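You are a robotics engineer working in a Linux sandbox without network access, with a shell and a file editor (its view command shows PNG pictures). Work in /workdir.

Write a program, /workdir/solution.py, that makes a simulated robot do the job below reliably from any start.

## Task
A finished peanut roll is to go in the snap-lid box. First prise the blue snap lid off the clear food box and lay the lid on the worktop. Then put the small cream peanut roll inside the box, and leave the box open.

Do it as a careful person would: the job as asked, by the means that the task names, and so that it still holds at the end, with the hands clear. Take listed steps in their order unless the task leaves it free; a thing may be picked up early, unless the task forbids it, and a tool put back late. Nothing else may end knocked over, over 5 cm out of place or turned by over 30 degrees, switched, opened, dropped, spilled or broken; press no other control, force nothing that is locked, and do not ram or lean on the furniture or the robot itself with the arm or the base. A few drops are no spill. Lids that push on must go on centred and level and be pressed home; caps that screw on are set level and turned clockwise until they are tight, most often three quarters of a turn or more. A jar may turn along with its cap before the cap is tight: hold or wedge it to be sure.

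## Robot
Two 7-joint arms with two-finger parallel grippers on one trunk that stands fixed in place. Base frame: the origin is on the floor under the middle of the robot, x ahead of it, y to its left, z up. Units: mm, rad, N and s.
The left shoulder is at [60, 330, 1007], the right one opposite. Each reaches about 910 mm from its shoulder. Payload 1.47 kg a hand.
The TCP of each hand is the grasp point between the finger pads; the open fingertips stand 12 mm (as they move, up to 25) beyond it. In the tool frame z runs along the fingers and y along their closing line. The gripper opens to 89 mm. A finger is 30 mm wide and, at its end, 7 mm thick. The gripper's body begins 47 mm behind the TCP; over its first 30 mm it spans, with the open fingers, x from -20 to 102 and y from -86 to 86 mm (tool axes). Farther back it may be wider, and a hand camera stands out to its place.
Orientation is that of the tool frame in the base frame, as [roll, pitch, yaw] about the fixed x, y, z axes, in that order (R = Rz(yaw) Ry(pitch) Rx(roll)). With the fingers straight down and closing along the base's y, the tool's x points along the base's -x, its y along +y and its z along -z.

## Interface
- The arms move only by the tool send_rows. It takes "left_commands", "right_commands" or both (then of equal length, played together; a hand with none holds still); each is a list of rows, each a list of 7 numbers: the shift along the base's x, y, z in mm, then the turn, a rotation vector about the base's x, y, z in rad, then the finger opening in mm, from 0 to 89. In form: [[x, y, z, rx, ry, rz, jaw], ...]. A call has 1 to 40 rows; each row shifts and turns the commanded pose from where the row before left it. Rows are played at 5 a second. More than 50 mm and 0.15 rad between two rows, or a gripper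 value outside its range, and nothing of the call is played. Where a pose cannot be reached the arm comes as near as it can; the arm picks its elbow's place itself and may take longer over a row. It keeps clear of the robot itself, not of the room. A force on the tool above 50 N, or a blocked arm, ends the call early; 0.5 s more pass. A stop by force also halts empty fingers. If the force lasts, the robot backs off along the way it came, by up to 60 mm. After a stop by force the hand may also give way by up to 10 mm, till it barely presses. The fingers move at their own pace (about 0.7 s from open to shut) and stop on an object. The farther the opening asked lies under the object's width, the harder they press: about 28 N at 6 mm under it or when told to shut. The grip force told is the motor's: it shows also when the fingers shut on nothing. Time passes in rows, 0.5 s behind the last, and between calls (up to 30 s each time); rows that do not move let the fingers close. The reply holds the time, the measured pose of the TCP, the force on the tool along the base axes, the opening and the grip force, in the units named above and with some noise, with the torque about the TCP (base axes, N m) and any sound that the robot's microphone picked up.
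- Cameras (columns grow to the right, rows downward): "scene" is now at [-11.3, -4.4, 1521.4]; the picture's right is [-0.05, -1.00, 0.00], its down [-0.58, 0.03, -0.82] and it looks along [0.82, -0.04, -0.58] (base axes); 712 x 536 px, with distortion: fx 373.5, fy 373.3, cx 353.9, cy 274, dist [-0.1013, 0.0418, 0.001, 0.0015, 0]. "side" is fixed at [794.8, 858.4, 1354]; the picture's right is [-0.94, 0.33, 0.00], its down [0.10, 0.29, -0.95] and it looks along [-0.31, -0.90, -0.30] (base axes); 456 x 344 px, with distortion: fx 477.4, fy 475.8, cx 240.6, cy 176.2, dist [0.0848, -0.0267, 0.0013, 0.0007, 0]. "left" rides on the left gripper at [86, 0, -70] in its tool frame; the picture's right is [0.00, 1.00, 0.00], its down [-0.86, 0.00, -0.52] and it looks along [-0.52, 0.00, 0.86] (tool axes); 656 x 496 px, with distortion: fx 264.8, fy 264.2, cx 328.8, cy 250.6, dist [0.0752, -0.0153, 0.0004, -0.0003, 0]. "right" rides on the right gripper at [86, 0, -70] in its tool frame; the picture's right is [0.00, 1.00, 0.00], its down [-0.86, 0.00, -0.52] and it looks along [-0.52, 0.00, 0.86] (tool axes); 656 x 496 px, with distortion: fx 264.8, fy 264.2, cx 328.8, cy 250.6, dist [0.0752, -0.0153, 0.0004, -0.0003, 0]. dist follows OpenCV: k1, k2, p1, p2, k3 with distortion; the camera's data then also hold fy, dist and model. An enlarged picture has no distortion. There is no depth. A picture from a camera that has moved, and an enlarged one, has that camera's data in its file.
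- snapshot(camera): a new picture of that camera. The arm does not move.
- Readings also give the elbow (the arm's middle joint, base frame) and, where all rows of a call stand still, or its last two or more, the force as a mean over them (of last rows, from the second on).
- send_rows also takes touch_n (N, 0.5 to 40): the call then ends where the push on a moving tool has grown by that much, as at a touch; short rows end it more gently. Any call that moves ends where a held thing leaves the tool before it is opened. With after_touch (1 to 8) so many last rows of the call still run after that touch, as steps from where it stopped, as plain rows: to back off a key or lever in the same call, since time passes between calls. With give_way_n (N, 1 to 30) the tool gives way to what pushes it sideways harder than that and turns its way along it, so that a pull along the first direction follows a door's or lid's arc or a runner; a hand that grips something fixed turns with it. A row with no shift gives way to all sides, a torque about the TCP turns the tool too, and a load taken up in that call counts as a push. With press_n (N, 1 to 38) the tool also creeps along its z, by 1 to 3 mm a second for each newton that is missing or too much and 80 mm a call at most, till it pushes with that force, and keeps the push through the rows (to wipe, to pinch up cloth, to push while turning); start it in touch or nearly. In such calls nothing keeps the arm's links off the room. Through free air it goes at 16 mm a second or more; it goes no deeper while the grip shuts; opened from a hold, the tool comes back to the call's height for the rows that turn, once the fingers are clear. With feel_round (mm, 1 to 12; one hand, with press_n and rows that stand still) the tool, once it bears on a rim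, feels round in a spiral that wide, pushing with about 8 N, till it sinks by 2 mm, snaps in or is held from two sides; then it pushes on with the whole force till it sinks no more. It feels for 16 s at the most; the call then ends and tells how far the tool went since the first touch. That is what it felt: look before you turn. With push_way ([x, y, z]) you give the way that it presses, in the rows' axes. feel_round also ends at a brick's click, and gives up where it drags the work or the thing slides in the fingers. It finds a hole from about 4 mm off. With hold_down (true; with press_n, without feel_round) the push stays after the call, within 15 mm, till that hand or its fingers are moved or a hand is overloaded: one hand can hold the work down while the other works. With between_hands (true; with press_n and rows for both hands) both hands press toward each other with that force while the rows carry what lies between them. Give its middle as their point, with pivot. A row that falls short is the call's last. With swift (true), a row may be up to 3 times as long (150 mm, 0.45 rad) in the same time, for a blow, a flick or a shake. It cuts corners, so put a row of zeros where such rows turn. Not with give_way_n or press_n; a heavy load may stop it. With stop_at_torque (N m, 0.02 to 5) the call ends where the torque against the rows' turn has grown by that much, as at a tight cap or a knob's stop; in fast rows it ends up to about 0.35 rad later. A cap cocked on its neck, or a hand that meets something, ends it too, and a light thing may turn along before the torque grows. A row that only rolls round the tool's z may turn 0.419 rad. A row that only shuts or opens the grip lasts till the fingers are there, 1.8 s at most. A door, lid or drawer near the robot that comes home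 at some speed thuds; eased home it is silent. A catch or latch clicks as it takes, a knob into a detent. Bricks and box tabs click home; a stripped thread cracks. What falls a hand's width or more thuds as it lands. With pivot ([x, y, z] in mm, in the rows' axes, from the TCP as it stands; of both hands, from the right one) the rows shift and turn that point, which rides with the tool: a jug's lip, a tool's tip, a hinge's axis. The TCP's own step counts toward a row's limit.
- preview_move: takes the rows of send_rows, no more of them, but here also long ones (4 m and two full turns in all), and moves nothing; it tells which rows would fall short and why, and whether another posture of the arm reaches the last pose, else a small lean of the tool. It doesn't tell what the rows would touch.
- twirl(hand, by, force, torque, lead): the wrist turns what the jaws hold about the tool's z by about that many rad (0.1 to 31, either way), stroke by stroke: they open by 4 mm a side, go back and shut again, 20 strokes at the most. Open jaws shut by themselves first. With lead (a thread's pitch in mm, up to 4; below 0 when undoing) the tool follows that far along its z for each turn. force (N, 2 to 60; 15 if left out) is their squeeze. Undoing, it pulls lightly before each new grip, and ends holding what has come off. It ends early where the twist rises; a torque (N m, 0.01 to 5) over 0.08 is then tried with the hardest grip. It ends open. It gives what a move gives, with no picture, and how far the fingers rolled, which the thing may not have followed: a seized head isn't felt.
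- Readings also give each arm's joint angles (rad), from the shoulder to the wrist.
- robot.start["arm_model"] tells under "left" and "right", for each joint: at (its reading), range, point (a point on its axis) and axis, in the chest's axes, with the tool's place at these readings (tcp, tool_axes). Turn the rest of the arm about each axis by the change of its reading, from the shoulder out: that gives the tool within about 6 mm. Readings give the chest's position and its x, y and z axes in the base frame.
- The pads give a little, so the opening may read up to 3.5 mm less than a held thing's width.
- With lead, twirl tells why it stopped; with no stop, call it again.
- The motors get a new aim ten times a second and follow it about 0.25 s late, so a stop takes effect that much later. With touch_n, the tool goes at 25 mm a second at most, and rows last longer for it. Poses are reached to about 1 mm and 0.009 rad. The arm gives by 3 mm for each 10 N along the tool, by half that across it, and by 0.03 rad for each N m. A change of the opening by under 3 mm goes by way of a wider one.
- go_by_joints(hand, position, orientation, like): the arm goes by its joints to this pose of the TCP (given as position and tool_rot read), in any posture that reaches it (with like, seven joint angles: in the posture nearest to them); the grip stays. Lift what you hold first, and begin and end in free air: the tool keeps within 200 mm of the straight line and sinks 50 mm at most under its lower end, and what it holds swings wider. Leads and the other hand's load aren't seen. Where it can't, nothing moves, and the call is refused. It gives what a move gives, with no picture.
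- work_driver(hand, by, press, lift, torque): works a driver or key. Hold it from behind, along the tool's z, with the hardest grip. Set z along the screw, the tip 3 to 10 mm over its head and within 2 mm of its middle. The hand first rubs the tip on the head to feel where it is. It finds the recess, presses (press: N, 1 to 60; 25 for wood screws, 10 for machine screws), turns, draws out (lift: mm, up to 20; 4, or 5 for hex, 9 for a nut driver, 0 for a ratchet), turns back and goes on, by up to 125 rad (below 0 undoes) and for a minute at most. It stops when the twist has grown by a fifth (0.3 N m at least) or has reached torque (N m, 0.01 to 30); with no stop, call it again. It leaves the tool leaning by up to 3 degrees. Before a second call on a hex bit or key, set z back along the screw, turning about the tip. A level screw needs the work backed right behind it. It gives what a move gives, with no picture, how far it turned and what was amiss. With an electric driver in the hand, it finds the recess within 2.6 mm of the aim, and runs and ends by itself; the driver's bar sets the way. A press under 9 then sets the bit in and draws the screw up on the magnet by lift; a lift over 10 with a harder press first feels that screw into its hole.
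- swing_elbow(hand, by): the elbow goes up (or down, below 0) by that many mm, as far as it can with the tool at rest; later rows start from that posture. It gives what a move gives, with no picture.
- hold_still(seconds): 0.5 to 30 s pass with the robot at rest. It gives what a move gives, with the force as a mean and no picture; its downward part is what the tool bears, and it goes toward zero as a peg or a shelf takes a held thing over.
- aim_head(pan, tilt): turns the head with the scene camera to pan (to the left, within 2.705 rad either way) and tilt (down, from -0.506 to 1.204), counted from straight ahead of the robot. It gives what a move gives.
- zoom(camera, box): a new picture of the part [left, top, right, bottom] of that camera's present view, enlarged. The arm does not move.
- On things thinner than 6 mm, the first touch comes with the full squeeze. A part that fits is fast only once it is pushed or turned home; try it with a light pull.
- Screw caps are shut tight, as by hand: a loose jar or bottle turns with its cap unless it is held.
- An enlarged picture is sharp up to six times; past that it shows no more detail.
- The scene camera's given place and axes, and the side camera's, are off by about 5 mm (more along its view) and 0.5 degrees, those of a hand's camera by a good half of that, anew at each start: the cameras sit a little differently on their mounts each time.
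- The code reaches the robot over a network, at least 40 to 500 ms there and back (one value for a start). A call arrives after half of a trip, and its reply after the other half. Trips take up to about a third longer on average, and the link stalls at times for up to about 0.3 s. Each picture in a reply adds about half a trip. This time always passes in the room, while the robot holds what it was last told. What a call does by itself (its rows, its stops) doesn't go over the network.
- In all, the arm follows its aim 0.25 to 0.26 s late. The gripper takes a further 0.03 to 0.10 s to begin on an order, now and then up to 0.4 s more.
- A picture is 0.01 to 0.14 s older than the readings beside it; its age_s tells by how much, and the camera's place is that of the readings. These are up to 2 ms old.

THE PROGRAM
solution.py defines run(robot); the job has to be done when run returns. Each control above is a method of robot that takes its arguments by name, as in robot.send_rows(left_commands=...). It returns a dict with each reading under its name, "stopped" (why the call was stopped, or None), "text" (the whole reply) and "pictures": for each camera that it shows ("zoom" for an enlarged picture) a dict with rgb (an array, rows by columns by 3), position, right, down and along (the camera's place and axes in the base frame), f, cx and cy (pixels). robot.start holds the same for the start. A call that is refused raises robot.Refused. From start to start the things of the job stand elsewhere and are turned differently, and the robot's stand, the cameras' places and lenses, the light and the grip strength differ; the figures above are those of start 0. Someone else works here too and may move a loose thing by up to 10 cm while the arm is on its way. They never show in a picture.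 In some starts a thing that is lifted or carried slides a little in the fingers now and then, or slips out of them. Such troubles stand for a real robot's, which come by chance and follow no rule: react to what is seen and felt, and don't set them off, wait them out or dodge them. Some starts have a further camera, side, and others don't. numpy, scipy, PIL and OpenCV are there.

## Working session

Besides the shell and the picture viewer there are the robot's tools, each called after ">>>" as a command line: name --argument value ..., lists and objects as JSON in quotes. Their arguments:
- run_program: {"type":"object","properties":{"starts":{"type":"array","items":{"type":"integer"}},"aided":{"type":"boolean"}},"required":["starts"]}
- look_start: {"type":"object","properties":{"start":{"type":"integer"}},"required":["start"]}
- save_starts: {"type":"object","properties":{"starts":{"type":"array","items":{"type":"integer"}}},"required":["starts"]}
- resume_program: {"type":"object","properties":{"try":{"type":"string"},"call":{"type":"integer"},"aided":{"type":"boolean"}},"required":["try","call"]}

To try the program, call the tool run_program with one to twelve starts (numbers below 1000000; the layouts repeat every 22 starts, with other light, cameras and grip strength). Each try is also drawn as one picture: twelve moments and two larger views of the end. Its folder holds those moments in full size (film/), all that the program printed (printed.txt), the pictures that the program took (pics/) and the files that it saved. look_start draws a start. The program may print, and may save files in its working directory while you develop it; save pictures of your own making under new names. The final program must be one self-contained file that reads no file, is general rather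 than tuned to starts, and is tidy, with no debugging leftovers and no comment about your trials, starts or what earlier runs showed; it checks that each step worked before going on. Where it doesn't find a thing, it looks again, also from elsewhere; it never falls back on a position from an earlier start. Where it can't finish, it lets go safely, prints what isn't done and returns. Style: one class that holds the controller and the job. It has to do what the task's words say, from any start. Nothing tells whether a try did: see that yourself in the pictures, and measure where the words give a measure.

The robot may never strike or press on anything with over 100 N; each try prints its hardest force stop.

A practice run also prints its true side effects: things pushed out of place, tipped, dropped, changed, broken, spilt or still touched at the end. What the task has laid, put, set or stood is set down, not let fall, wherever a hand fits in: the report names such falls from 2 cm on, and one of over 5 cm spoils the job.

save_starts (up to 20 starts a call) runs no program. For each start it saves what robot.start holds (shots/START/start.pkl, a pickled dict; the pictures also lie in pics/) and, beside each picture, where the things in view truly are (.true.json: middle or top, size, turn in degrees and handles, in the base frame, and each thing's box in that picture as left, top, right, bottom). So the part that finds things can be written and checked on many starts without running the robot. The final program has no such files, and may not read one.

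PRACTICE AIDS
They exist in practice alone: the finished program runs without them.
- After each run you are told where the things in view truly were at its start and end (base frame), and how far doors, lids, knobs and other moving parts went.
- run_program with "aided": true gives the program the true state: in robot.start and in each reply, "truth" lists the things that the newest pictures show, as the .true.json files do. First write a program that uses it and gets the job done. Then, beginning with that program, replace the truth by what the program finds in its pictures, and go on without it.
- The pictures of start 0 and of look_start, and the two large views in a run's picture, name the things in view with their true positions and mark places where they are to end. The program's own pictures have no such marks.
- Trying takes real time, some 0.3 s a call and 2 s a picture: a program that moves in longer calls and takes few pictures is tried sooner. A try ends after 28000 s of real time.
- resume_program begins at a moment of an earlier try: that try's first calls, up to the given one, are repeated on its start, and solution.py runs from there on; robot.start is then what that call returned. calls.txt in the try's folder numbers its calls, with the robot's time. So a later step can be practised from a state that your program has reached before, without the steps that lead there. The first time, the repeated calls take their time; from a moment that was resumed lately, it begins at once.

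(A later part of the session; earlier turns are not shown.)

View /workdir/dev/ma.jpg

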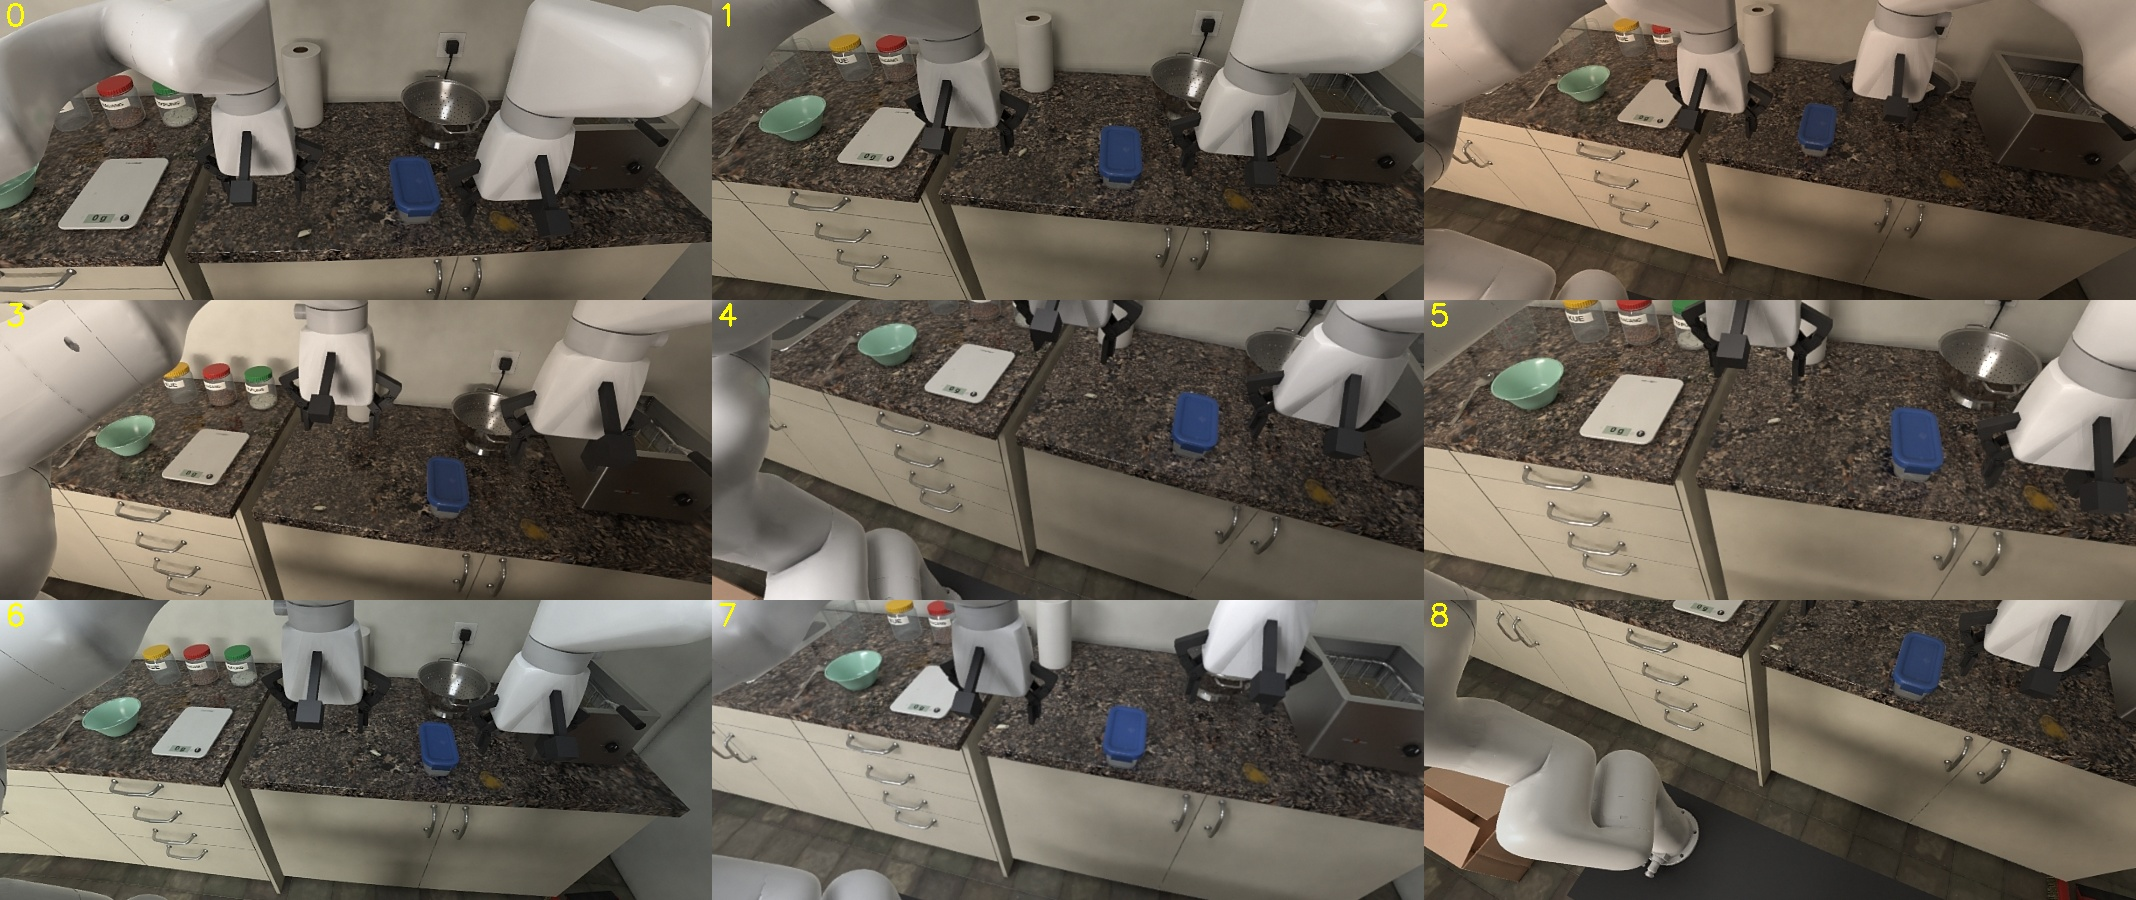

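View /workdir/dev/mb.jpg

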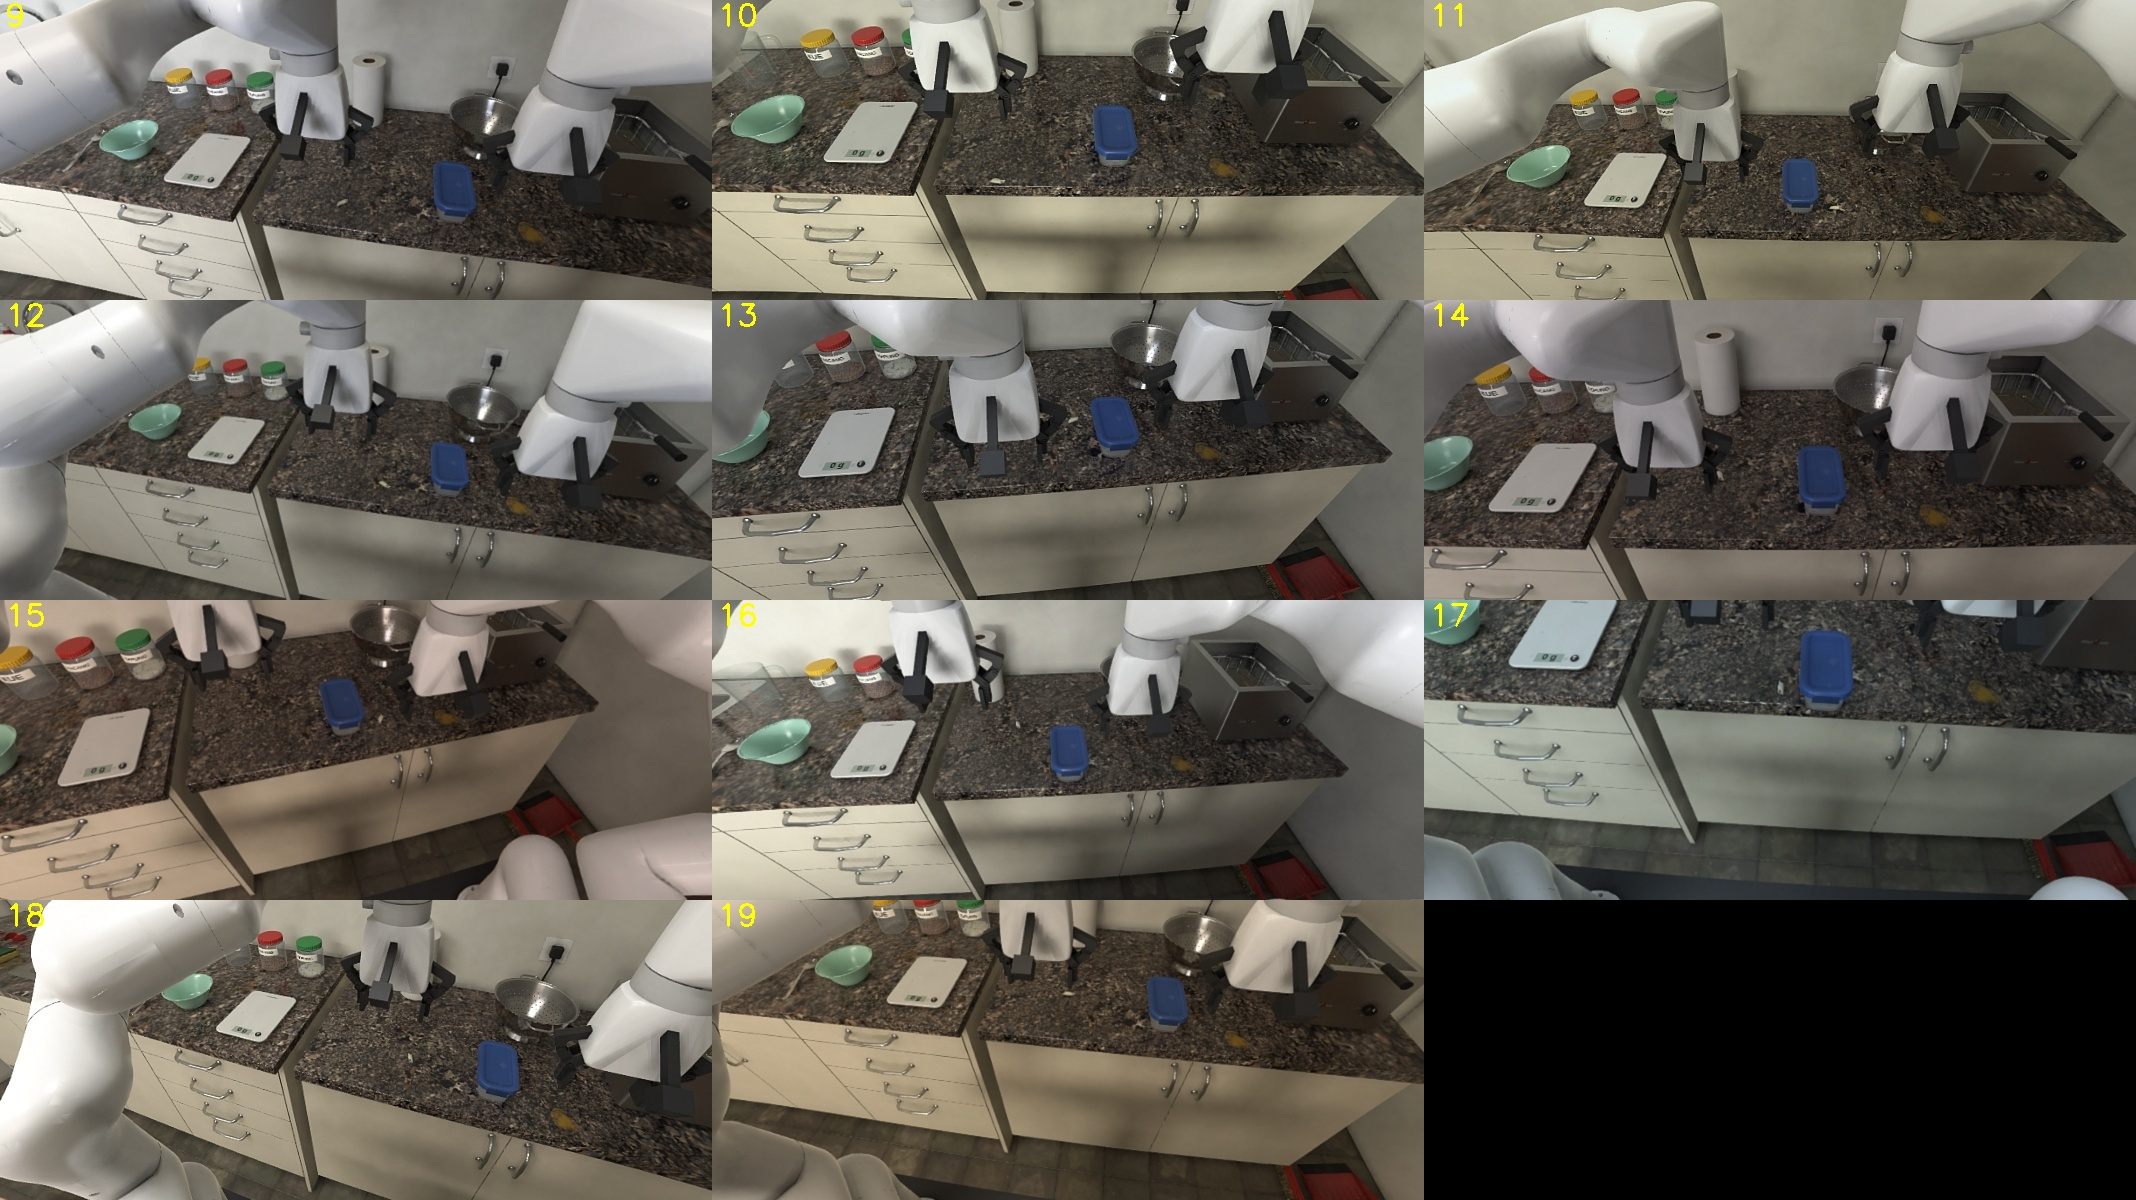

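```bash
cd /workdir; cat > dev/base.py <<'EOF'
import math, pickle
import numpy as np, cv2
from scipy.spatial.transform import Rotation as Rot

def tool(z, y):
    z=np.array(z,float); z/=np.linalg.norm(z)
    y=np.array(y,float); y-=z*(y@z); y/=np.linalg.norm(y)
    return np.column_stack([np.cross(y,z),y,z])

class B:
    def __init__(s, robot):
        s.r=robot; s.last=robot.start; s.jaw={h:min(89,robot.start[h+'_gripper_width']) for h in('left','right')}; s.n=0
    def pos(s,h): return np.array(s.last[h+'_position'],float)
    def rot(s,h): return Rot.from_euler('xyz',s.last[h+'_tool_rot']).as_matrix()
    def take(s,r):
        if 'left_position' in r: s.last=r
        return r
    def rows(s,h,p=None,R=None,jaw=None,step=40,n=None):
        p0,R0=s.pos(h),s.rot(h)
        d=np.zeros(3) if p is None else np.array(p,float)-p0
        w=np.zeros(3) if R is None else Rot.from_matrix(R@R0.T).as_rotvec()
        if jaw is not None: s.jaw[h]=jaw
        n=n or max(1,math.ceil(max(np.linalg.norm(d)/step,np.linalg.norm(w)/0.13)))
        return [[*map(float,d/n),*map(float,w/n),float(s.jaw[h])]]*n
    def move(s,h,p=None,R=None,jaw=None,step=40,**kw):
        rows=s.rows(h,p,R,jaw,step)
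        while rows:
            r=s.take(s.r.send_rows(**{h+'_commands':rows[:40]},**kw)); rows=rows[40:]
            if r['stopped']: break
        s.show(h,r); return r
    def show(s,h,r=None):
        r=r or s.last
        print(h,'t',r['time'],'p',r[h+'_position'],'rot',r[h+'_tool_rot'],'F',r[h+'_wrist_force'],'T',r[h+'_torque'],'w',r[h+'_gripper_width'],r[h+'_finger_force'],'stop',r['stopped'], [l for l in r['text'].split('\n') if 'sound' in l.lower() or 'hear' in l.lower()], list(r.get('pictures',{})))
    def truth(s,name,r=None):
        r=r or s.last
        t=r['truth']
        if isinstance(t,dict): t=t.get('things',t)
        for x in t:
            if x['name']==name: return x
EOF
cat dev/base.py > solution.py; cat >> solution.py <<'EOF'
def run(robot):
    b=B(robot)
    print(robot.start['truth'])
    c=np.array(b.truth('lid')['centre'])
    r=robot.zoom(camera='scene',box=[370,290,460,385]); print(r['text']); print({k:v for k,v in r['pictures']['zoom'].items() if k!='rgb'})
    r=robot.zoom(camera='side',box=[125,180,235,265])
    r=b.move('right',c+[-40,0,90]); print(r['text'])
    r=robot.snapshot(camera='right'); print(r['text'])
    r=robot.zoom(camera='right',box=[200,150,460,400])
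    a=math.radians(50)
    b.move('right',c+[-150,0,30],tool([math.sin(a),0,-math.cos(a)],[0,-1,0]) if 0 else tool([math.sin(a*0.6),0,-math.cos(a*0.6)],[0,1,0]))
    r=robot.snapshot(camera='right')
    r=robot.zoom(camera='right',box=[200,150,460,400])
    b.move('right',c+[-150,0,150],tool([0,0,-1],[0,1,0]))
    b.move('right',c+[-50,-130,100],tool([0,0.5,-0.866],[-1,0,0]))
    b.move('right',c+[0,-110,20],tool([0,0.5,-0.866],[-1,0,0]))
    r=robot.snapshot(camera='right')
    r=robot.zoom(camera='right',box=[150,150,500,400])
    r=robot.zoom(camera='scene',box=[370,290,520,385])
EOF
```

```text
(no output)
```

>>> run_program --starts '[0]' --aided true

```text
start 0: the program ran to its end; ended at 15 s after 14 calls; force stops 0; side effects: none; picture: runs/002_start0/film.png
truly, at the start (base frame, mm): food box middle [600.0, -177.0, 900.0], turned 0.0 degrees; frying cupboard worktop top [758.0, -280.0, 870.0], turned -90.0 degrees; dropped peanut roll middle [511.0, 70.0, 875.0], turned 111.0 degrees; lid middle [600.0, -177.0, 929.0], turned 0.0 degrees; kitchen scale tare button middle [512.0, 445.0, 929.0], slid to -0.0 (shut 0.0, open 2.0)
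truly, at the end (base frame, mm): food box middle [600.0, -177.0, 900.0], turned 0.0 degrees; frying cupboard worktop top [758.0, -280.0, 870.0], turned -90.0 degrees; dropped peanut roll middle [511.0, 70.0, 875.0], turned 111.0 degrees; lid middle [600.0, -177.0, 929.0], turned 0.0 degrees; colander middle [850.0, -300.0, 932.0], turned 0.0 degrees; kitchen scale tare button middle [512.0, 445.0, 929.0], slid to -0.0 (shut 0.0, open 2.0)
truly, parts that move: kitchen scale tare button slides from 0 (shut) to 2 (open) mm: -0 at the start, -0 to -0 on the way, -0 at the end
[{'name': 'food box', 'centre': [600.0, -177.0, 900.0], 'size': [162.0, 90.0, 61.0], 'yaw': 0.0, 'tilt': 0, 'foot_top_z': [870.0, 931.0]}, {'name': 'frying cupboard worktop', 'top': [758.0, -280.0, 870.0], 'size': [1192.0, 560.0], 'yaw': -90.0}, {'name': 'dropped peanut roll', 'centre': [511.0, 70.0, 875.0], 'size': [37.0, 12.0, 9.0], 'yaw': 111.0, 'tilt': 6, 'foot_top_z': [869.0, 880.0]}, {'name': 'lid', 'centre': [600.0, -177.0, 929.0], 'size': [170.0, 98.0, 17.0], 'yaw': 0.0, 'tilt': 0, 'foot_top_z': [921.0, 938.0]}, {'name': 'kitchen scale tare button', 'centre': [512.0, 445.0, 929.0], 'handles': [[512.0, 445.0, 931.0]], 'moves': 'slides', 'axis': [0.0, 0.0, -1.0], 'now': -0.0, 'shut_open': [0.0, 2.0]}]
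5.57 times; it has an f, cx and cy of its own
{'position': array([ -11.3,   -4.4, 1521.4]), 'right': array([-0.0481, -0.9988,  0.    ]), 'down': array([-0.5764,  0.0278, -0.8167]), 'along': array([ 0.8158, -0.0393, -0.577 ]), 'f': 2081.4, 'cx': 11.4, 'cy': -89.2, 'age_s': 0.047}
right t 3.5 p [564.2, -174.4, 1020.4] rot [-3.14, -0.002, 3.141] F [0.6, 0.0, 0.2] T [0.02, -0.01, 0.01] w 88.9 0.1 stop None [] []
time: 3.5
left_position: [378.8, 99.2, 1143.5]
left_tool_rot: [-3.142, 0.0, -3.142]
left_wrist_force: [0.2, 0.1, -0.2]
left_torque: [0.0, 0.03, -0.01]
left_gripper_width: 88.6
left_finger_force: 0.0
left_joint angles: [0.826, -0.258, -0.164, 1.798, -0.042, 1.599, -2.475]
left_elbow: [50.3, 354.7, 1307.1]
right_position: [564.2, -174.4, 1020.4]
right_tool_rot: [-3.14, -0.002, 3.141]
right_wrist_force: [0.6, 0.0, 0.2]
right_torque: [0.02, -0.01, 0.01]
right_gripper_width: 88.9
right_finger_force: 0.1
right_joint angles: [1.161, 0.284, -0.99, 1.672, 0.243, 1.319, -3.014]
right_elbow: [146.6, -246.5, 1280.7]
right joints allow a turn about the tool's z of: [6.283, 0.0]
chest position: [-0.2, -0.2, 1007.1]
chest axes: [[1.0, 0.0001, 0.0], [-0.0001, 1.0, 0.0], [0.0, 0.0, 1.0]]
head pan, tilt: [-0.049, 0.614]
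taken
right t 6.7 p [445.8, -179.1, 959.5] rot [3.136, 0.525, 3.14] F [0.2, -0.4, 0.4] T [0.01, -0.02, 0.04] w 88.9 0.1 stop None [] []
right t 9.6 p [449.8, -177.9, 1077.3] rot [-3.141, 0.005, -3.138] F [0.2, 0.8, -0.1] T [0.02, 0.04, 0.01] w 88.9 0.0 stop None [] []
right t 12.4 p [514.1, -259.6, 1045.5] rot [3.038, 0.34, -2.164] F [-0.2, 0.6, 0.0] T [0.03, 0.0, -0.02] w 88.9 0.0 stop None [] []
right t 13.6 p [515.3, -260.9, 1044.7] rot [3.037, 0.342, -2.155] F [0.5, -0.1, -0.4] T [0.01, 0.03, -0.01] w 88.9 0.0 stop None [] []
```

```bash
cd /workdir; ls runs/002_start0 runs/002_start0/*/; cat runs/002_start0/calls.txt
```

```text
runs/002_start0:
calls.txt
film
film.png
pics
printed.txt
solution.py

runs/002_start0/film/:
00_0s.png
01_0s.png
02_7s.png
03_7s.png
04_7s.png
05_7s.png
06_13s.png
07_13s.png
08_13s.png
09_13s.png
10_15s.png
11_15s.png

runs/002_start0/pics/:
000_left.json
000_left.png
000_right.json
000_right.png
000_scene.json
000_scene.png
000_side.json
000_side.png
001_zoom.json
001_zoom.png
002_zoom.json
002_zoom.png
004_right.json
004_right.png
005_zoom.json
005_zoom.png
008_right.json
008_right.png
009_zoom.json
009_zoom.png
014_right.json
014_right.png
015_zoom.json
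015_zoom.png
016_zoom.json
016_zoom.png
1 0.3 s zoom
2 0.9 s zoom
3 3.5 s send_rows
4 3.9 s snapshot
5 4.5 s zoom
6 6.7 s send_rows
7 7.0 s snapshot
8 7.6 s zoom
9 9.6 s send_rows
10 12.4 s send_rows
11 13.6 s send_rows
12 13.9 s snapshot
13 14.5 s zoom
14 15.0 s zoom
```

View /workdir/runs/002_start0/film.png

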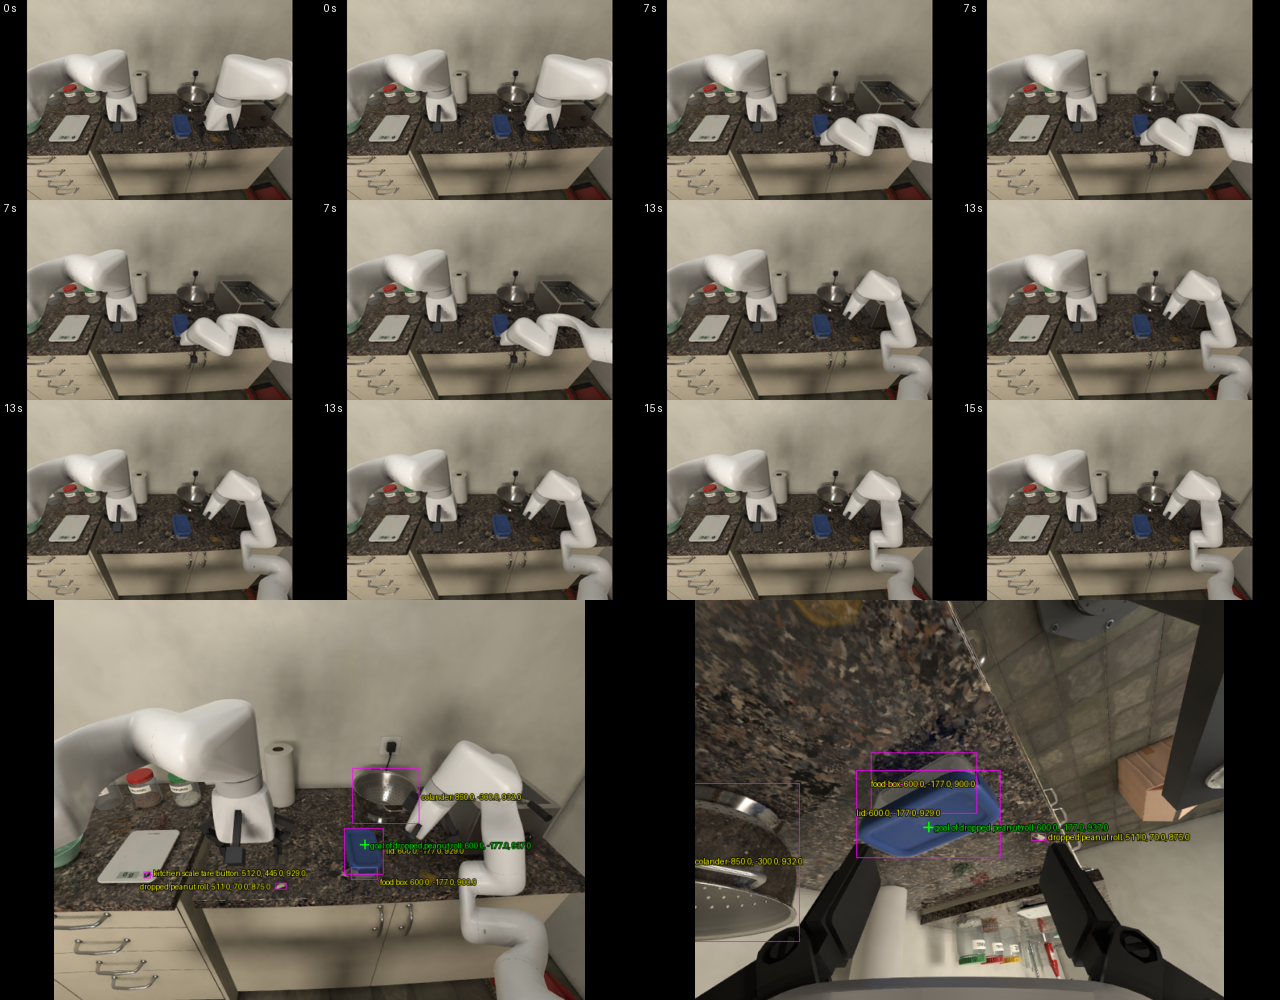

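```bash
cd /workdir; cat > dev/mont.py <<'EOF'
import sys,cv2,numpy as np
out=sys.argv[1]; cols=int(sys.argv[2]); W=int(sys.argv[3]); fs=sys.argv[4:]
ims=[]
H=int(W*0.76)
for f in fs:
    im=cv2.imread(f); s=min(W/im.shape[1],H/im.shape[0])
    im=cv2.resize(im,None,fx=s,fy=s,interpolation=cv2.INTER_AREA if s<1 else cv2.INTER_CUBIC)
    c=np.zeros((H,W,3),np.uint8); c[:min(H,im.shape[0]),:min(W,im.shape[1])]=im[:H,:W]
    p=f.split('/'); cv2.putText(c,(p[1].split('_')[-1] if len(p)>2 else '')+' '+p[-1][:-4],(4,16),0,0.5,(0,255,255),1)
    ims.append(c)
while len(ims)%cols: ims.append(ims[0]*0)
cv2.imwrite(out,np.vstack([np.hstack(ims[i:i+cols]) for i in range(0,len(ims),cols)]),[cv2.IMWRITE_JPEG_QUALITY,92])
EOF
P=runs/002_start0/pics; python3 dev/mont.py dev/m.jpg 3 640 $P/001_zoom.png $P/002_zoom.png $P/004_right.png $P/008_right.png $P/009_zoom.png $P/015_zoom.png
```

```text
(no output)
```

View /workdir/dev/m.jpg

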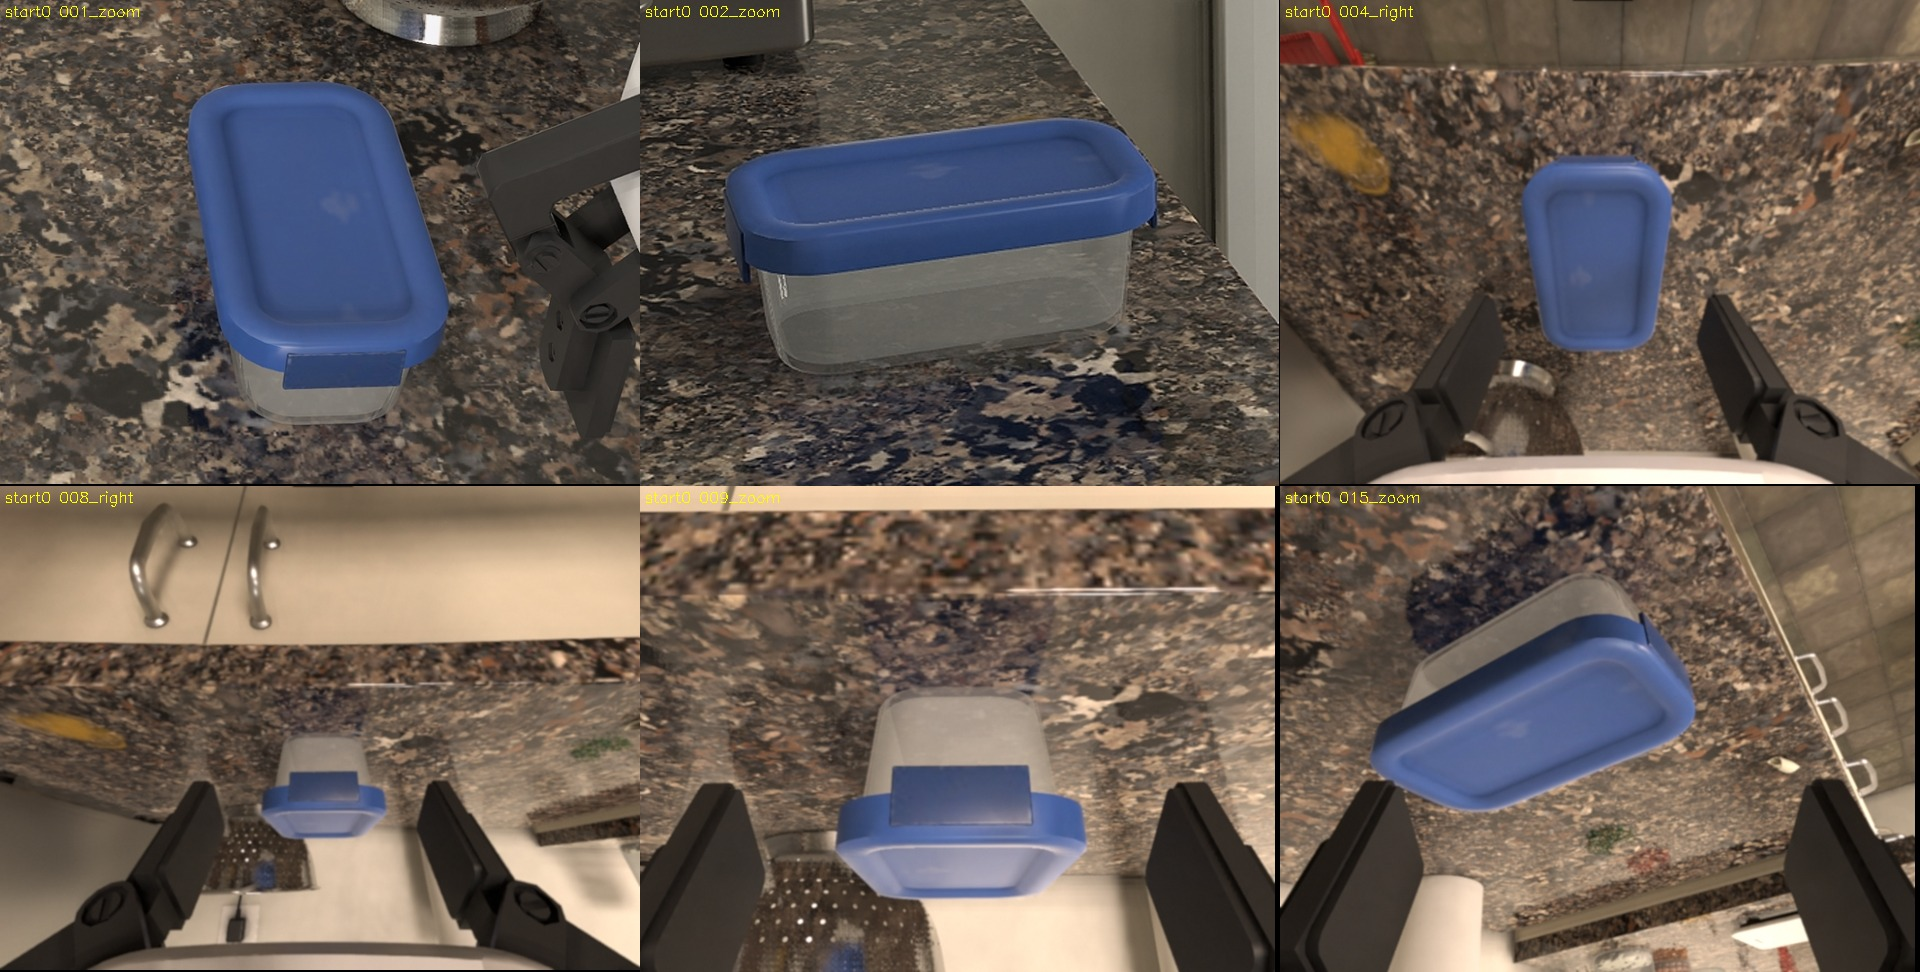

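```bash
cd /workdir; cat > dev/cam.py <<'EOF'
import json,cv2,numpy as np
def load(f):
    d=json.load(open(f[:-4]+'.json')); d={k:(np.array(v) if isinstance(v,list) else v) for k,v in d.items()}
    d['rgb']=cv2.imread(f)[...,::-1].copy(); return d
def proj(c,P):
    P=np.atleast_2d(P)-c['position']; R=np.array([c['right'],c['down'],c['along']]); q=P@R.T
    x,y=q[:,0]/q[:,2],q[:,1]/q[:,2]
    if 'dist' in c:
        k1,k2,p1,p2,k3=c['dist']; r=x*x+y*y; g=1+k1*r+k2*r*r+k3*r**3
        x,y=x*g+2*p1*x*y+p2*(r+2*x*x), y*g+p1*(r+2*y*y)+2*p2*x*y
    return np.stack([c['cx']+c['f']*x,c['cy']+c.get('fy',c['f'])*y],1)
def rr(a,b,r,z,c=(0,0),n=10):
    pts=[]
    for k,(sx,sy) in enumerate(((1,1),(-1,1),(-1,-1),(1,-1))):
        for t in np.linspace(k*np.pi/2,(k+1)*np.pi/2,n):
            pts.append([c[0]+sx*(a-r)+r*np.cos(t),c[1]+sy*(b-r)+r*np.sin(t),z])
    return np.array(pts)
EOF
cat > dev/t1.py <<'EOF'
import sys; sys.path.insert(0,'dev')
from cam import *
c0=(600,-177)
for n in ('002','009','015','001'):
    c=load(f'runs/002_start0/pics/{n}_zoom.png'); im=cv2.resize(c['rgb'][...,::-1],None,fx=2,fy=2,interpolation=cv2.INTER_CUBIC)
    for pts,col in ((rr(85,49,26,921,c0),(0,255,255)),(rr(85,49,26,935,c0),(0,255,0)),(rr(77,41,20,921,c0),(0,0,255)),(rr(72,36,18,871,c0),(255,0,255))):
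        cv2.polylines(im,[np.int32((proj(c,pts)*2+.5)*16)],True,col,1,cv2.LINE_AA,4)
    cv2.imwrite(f'dev/o{n}.png',im)
EOF
python3 dev/t1.py; python3 dev/mont.py dev/m.jpg 2 950 dev/o00[129].png dev/o015.png
```

```text
(no output)
```

View /workdir/dev/m.jpg

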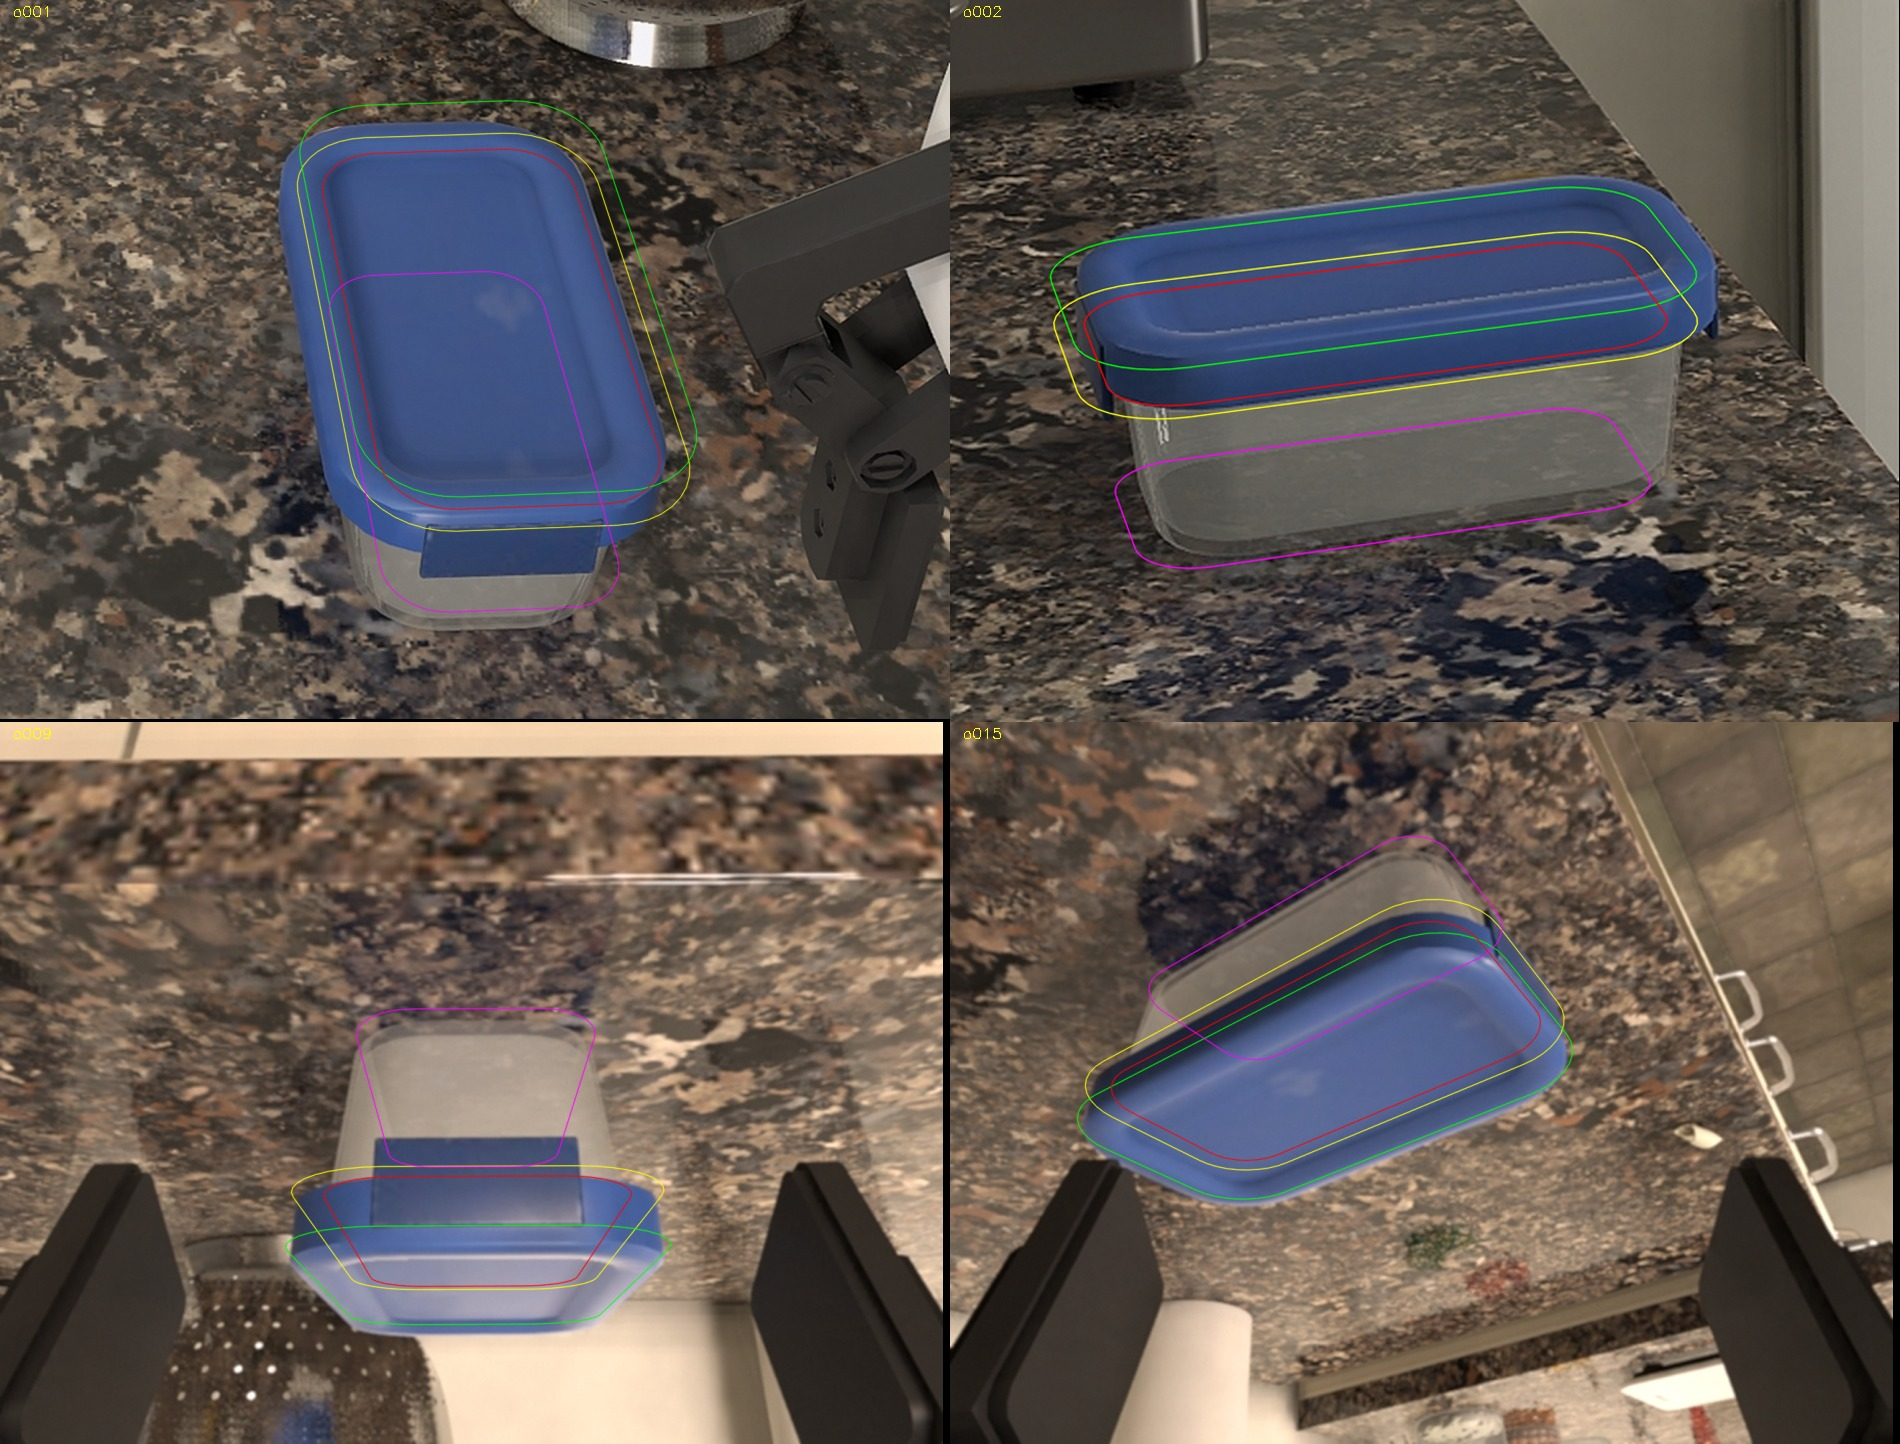

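```bash
cd /workdir; cat > dev/kin.py <<'EOF'
import numpy as np, pickle, math
from scipy.spatial.transform import Rotation as Rot
from scipy.optimize import least_squares
def tool(z, y):
    z=np.array(z,float); z/=np.linalg.norm(z)
    y=np.array(y,float); y-=z*(y@z); y/=np.linalg.norm(y)
    return np.column_stack([np.cross(y,z),y,z])
def rod(a,t):
    K=np.array([[0,-a[2],a[1]],[a[2],0,-a[0]],[-a[1],a[0],0]]); return np.eye(3)+math.sin(t)*K+(1-math.cos(t))*K@K
class Arm:
    def __init__(s,st,h):
        m=st['arm_model'][h]; s.c=np.array(st['chest position'])
        s.at=np.array(m['at']); s.rng=np.array(m['range']); s.pt=np.array(m['point'])+s.c; s.ax=np.array(m['axis']); s.ax/=np.linalg.norm(s.ax,axis=1)[:,None]
        s.tcp=np.array(m['tcp'])+s.c; s.R=np.array(m['tool_axes']).T
    def fk(s,q):
        R=np.eye(3); t=np.zeros(3); P=[];A=[]
        for i in range(7):
            P.append(R@s.pt[i]+t); A.append(R@s.ax[i])
            Ri=rod(s.ax[i],q[i]-s.at[i]); t=t+R@(s.pt[i]-Ri@s.pt[i]); R=R@Ri
        return R@s.tcp+t,R@s.R,np.array(P),np.array(A)
    def ik(s,p,R,q0,it=100):
        q=np.array(q0,float)
        for _ in range(it):
            x,Rq,P,A=s.fk(q); e=np.r_[(p-x)/300,Rot.from_matrix(R@Rq.T).as_rotvec()]
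            if np.linalg.norm(e)<1e-4: return q
            J=np.vstack([np.cross(A,x-P).T/300,A.T]); d=J.T@np.linalg.solve(J@J.T+1e-3*np.eye(6),e)
            d*=min(1,0.4/np.abs(d).max()); q=np.clip(q+d,s.rng[:,0]+.05,s.rng[:,1]-.05)
        return None
st=pickle.load(open('/workdir/shots/0/start.pkl','rb'))
arms={h:Arm(st,h) for h in('left','right')}
def sols(h,p,R,n=60):
    a=arms[h]; rs=np.random.RandomState(0); out=[]
    for _ in range(n):
        q=a.ik(np.array(p,float),R,rs.uniform(a.rng[:,0],a.rng[:,1]))
        if q is not None: out.append((q,a.fk(q)[2]))
    return out
EOF
cat > dev/t2.py <<'EOF'
import sys; sys.path.insert(0,'dev')
from kin import *
np.set_printoptions(precision=2,suppress=True,linewidth=200)
print(arms['right'].fk([1.161, 0.284, -0.99, 1.672, 0.243, 1.319, -3.014])[:2])
for h in arms: print(h,arms[h].fk(np.zeros(7)))
for s in range(0,20):
    d=pickle.load(open(f'shots/{s}/start.pkl','rb')); print(s,d['left_joint angles'],d['right_joint angles'],d['head pan, tilt'], d['pictures']['scene']['f'],d['pictures']['left']['f'],d['pictures']['left']['rgb'].shape)
EOF
python3 dev/t2.py
```

```text
(array([ 564.23, -174.47, 1020.68]), array([[-1., -0., -0.],
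       [-0.,  1., -0.],
       [ 0., -0., -1.]]))
left (array([ -41.34,  329.77, 1889.35]), array([[-1.,  0., -0.],
       [-0., -1., -0.],
       [-0., -0.,  1.]]), array([[  59.8 ,  329.8 , 1007.1 ],
       [  59.8 ,  329.8 , 1007.1 ],
       [  59.8 ,  329.76, 1300.05],
       [ 112.33,  329.81, 1300.06],
       [  34.72,  329.78, 1642.53],
       [  34.72,  329.78, 1642.53],
       [ -41.32,  329.81, 1739.55]]), array([[ 0.,  0., -1.],
       [ 0.,  1.,  0.],
       [ 0., -0., -1.],
       [ 0.,  1., -0.],
       [ 0., -0., -1.],
       [-0.,  1.,  0.],
       [ 0.,  0., -1.]]))
right (array([ -41.42, -330.15, 1889.3 ]), array([[-1.,  0., -0.],
       [-0., -1.,  0.],
       [-0.,  0.,  1.]]), array([[  59.8 , -330.2 , 1007.1 ],
       [  59.8 , -330.2 , 1007.1 ],
       [  59.76, -330.2 , 1300.06],
       [ 112.28, -330.2 , 1300.05],
       [  34.71, -330.17, 1642.49],
       [  34.71, -330.17, 1642.49],
       [ -41.38, -330.18, 1739.5 ]]), array([[ 0.,  0.,  1.],
       [-0.,  1.,  0.],
       [-0.,  0.,  1.],
       [-0.,  1., -0.],
       [-0.,  0.,  1.],
       [ 0.,  1., -0.],
       [-0.,  0.,  1.]]))
0 [0.826, -0.258, -0.164, 1.798, -0.042, 1.599, -2.475] [1.176, -0.737, -0.449, 2.054, -0.302, 1.765, -2.367] [-0.049, 0.614] 373.5 264.8 (496, 656, 3)
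1 [0.969, -0.499, -0.328, 1.887, -0.157, 1.731, -2.487] [1.171, -0.529, -0.456, 1.937, -0.225, 1.686, -2.396] [0.113, 0.696] 351.0 264.8 (496, 656, 3)
2 [1.312, -0.604, -0.522, 1.887, -0.293, 1.785, -2.334] [0.62, -0.075, 0.072, 1.438, 0.003, 1.777, -2.45] [0.206, 0.731] 310.0 264.8 (496, 656, 3)
3 [0.784, -0.141, -0.145, 1.384, -0.021, 1.895, -2.51] [1.36, -0.456, -0.548, 1.555, -0.251, 1.969, -2.382] [0.176, 0.625] 324.6 264.8 (496, 656, 3)
4 [0.887, -0.284, -0.255, 1.55, -0.073, 1.866, -2.522] [1.164, -0.482, -0.447, 1.857, -0.204, 1.721, -2.409] [0.323, 0.806] 349.6 264.8 (496, 656, 3)
5 [0.724, -0.168, -0.089, 1.468, -0.016, 1.84, -2.508] [1.171, -0.752, -0.44, 2.039, -0.302, 1.794, -2.37] [0.173, 0.763] 400.2 264.8 (496, 656, 3)
6 [0.756, -0.244, 0.028, 1.506, 0.007, 1.88, -2.356] [1.204, -0.621, -0.452, 1.857, -0.267, 1.848, -2.388] [0.087, 0.705] 297.3 264.8 (496, 656, 3)
7 [0.955, -0.513, -0.319, 1.883, -0.157, 1.747, -2.496] [0.92, -0.209, -0.267, 1.471, -0.058, 1.871, -2.501] [0.22, 0.757] 339.2 264.8 (496, 656, 3)
8 [1.03, -0.504, -0.361, 1.787, -0.178, 1.827, -2.478] [1.04, -0.358, -0.354, 1.847, -0.122, 1.632, -2.443] [0.403, 0.988] 345.5 264.8 (496, 656, 3)
9 [0.857, -0.319, -0.225, 1.696, -0.072, 1.756, -2.512] [1.223, -0.513, -0.475, 1.799, -0.232, 1.801, -2.393] [0.168, 0.609] 316.4 264.8 (496, 656, 3)
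10 [0.906, -0.335, -0.262, 1.714, -0.087, 1.752, -2.499] [1.332, -0.503, -0.518, 1.597, -0.264, 1.976, -2.381] [0.012, 0.735] 339.6 264.8 (496, 656, 3)
11 [1.054, -0.304, -0.358, 1.745, -0.106, 1.679, -2.44] [1.375, -0.429, -0.564, 1.529, -0.243, 1.969, -2.384] [0.014, 0.588] 292.6 264.8 (496, 656, 3)
12 [0.787, -0.187, -0.148, 1.489, -0.028, 1.838, -2.508] [1.173, -0.595, -0.443, 1.892, -0.25, 1.792, -2.4] [0.185, 0.625] 305.5 264.8 (496, 656, 3)
13 [0.672, -0.279, 0.134, 1.805, 0.037, 1.613, -2.339] [1.194, -0.66, -0.44, 1.878, -0.276, 1.864, -2.386] [-0.099, 0.75] 343.2 264.8 (496, 656, 3)
14 [1.264, -0.466, -0.513, 1.885, -0.223, 1.667, -2.367] [1.225, -0.496, -0.478, 1.798, -0.225, 1.785, -2.393] [0.007, 0.641] 381.4 264.8 (496, 656, 3)
15 [0.585, -0.059, 0.096, 1.37, 0.005, 1.831, -2.461] [1.168, -0.763, -0.435, 2.042, -0.304, 1.803, -2.372] [-0.241, 0.82] 322.8 264.8 (496, 656, 3)
16 [0.965, -0.258, -0.314, 1.485, -0.084, 1.902, -2.508] [1.094, -0.394, -0.396, 1.806, -0.15, 1.7, -2.436] [-0.061, 0.716] 294.0 264.8 (496, 656, 3)
17 [0.819, -0.236, -0.155, 1.737, -0.037, 1.637, -2.475] [1.216, -0.557, -0.471, 1.871, -0.248, 1.772, -2.384] [0.066, 0.946] 404.1 264.8 (496, 656, 3)
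18 [0.653, -0.155, -0.016, 1.487, -0.002, 1.81, -2.506] [1.171, -0.611, -0.436, 1.862, -0.255, 1.836, -2.403] [0.318, 0.696] 313.0 264.8 (496, 656, 3)
19 [0.73, -0.208, -0.086, 1.625, -0.017, 1.724, -2.498] [1.166, -0.569, -0.435, 1.799, -0.239, 1.861, -2.416] [0.122, 0.813] 319.9 264.8 (496, 656, 3)
```

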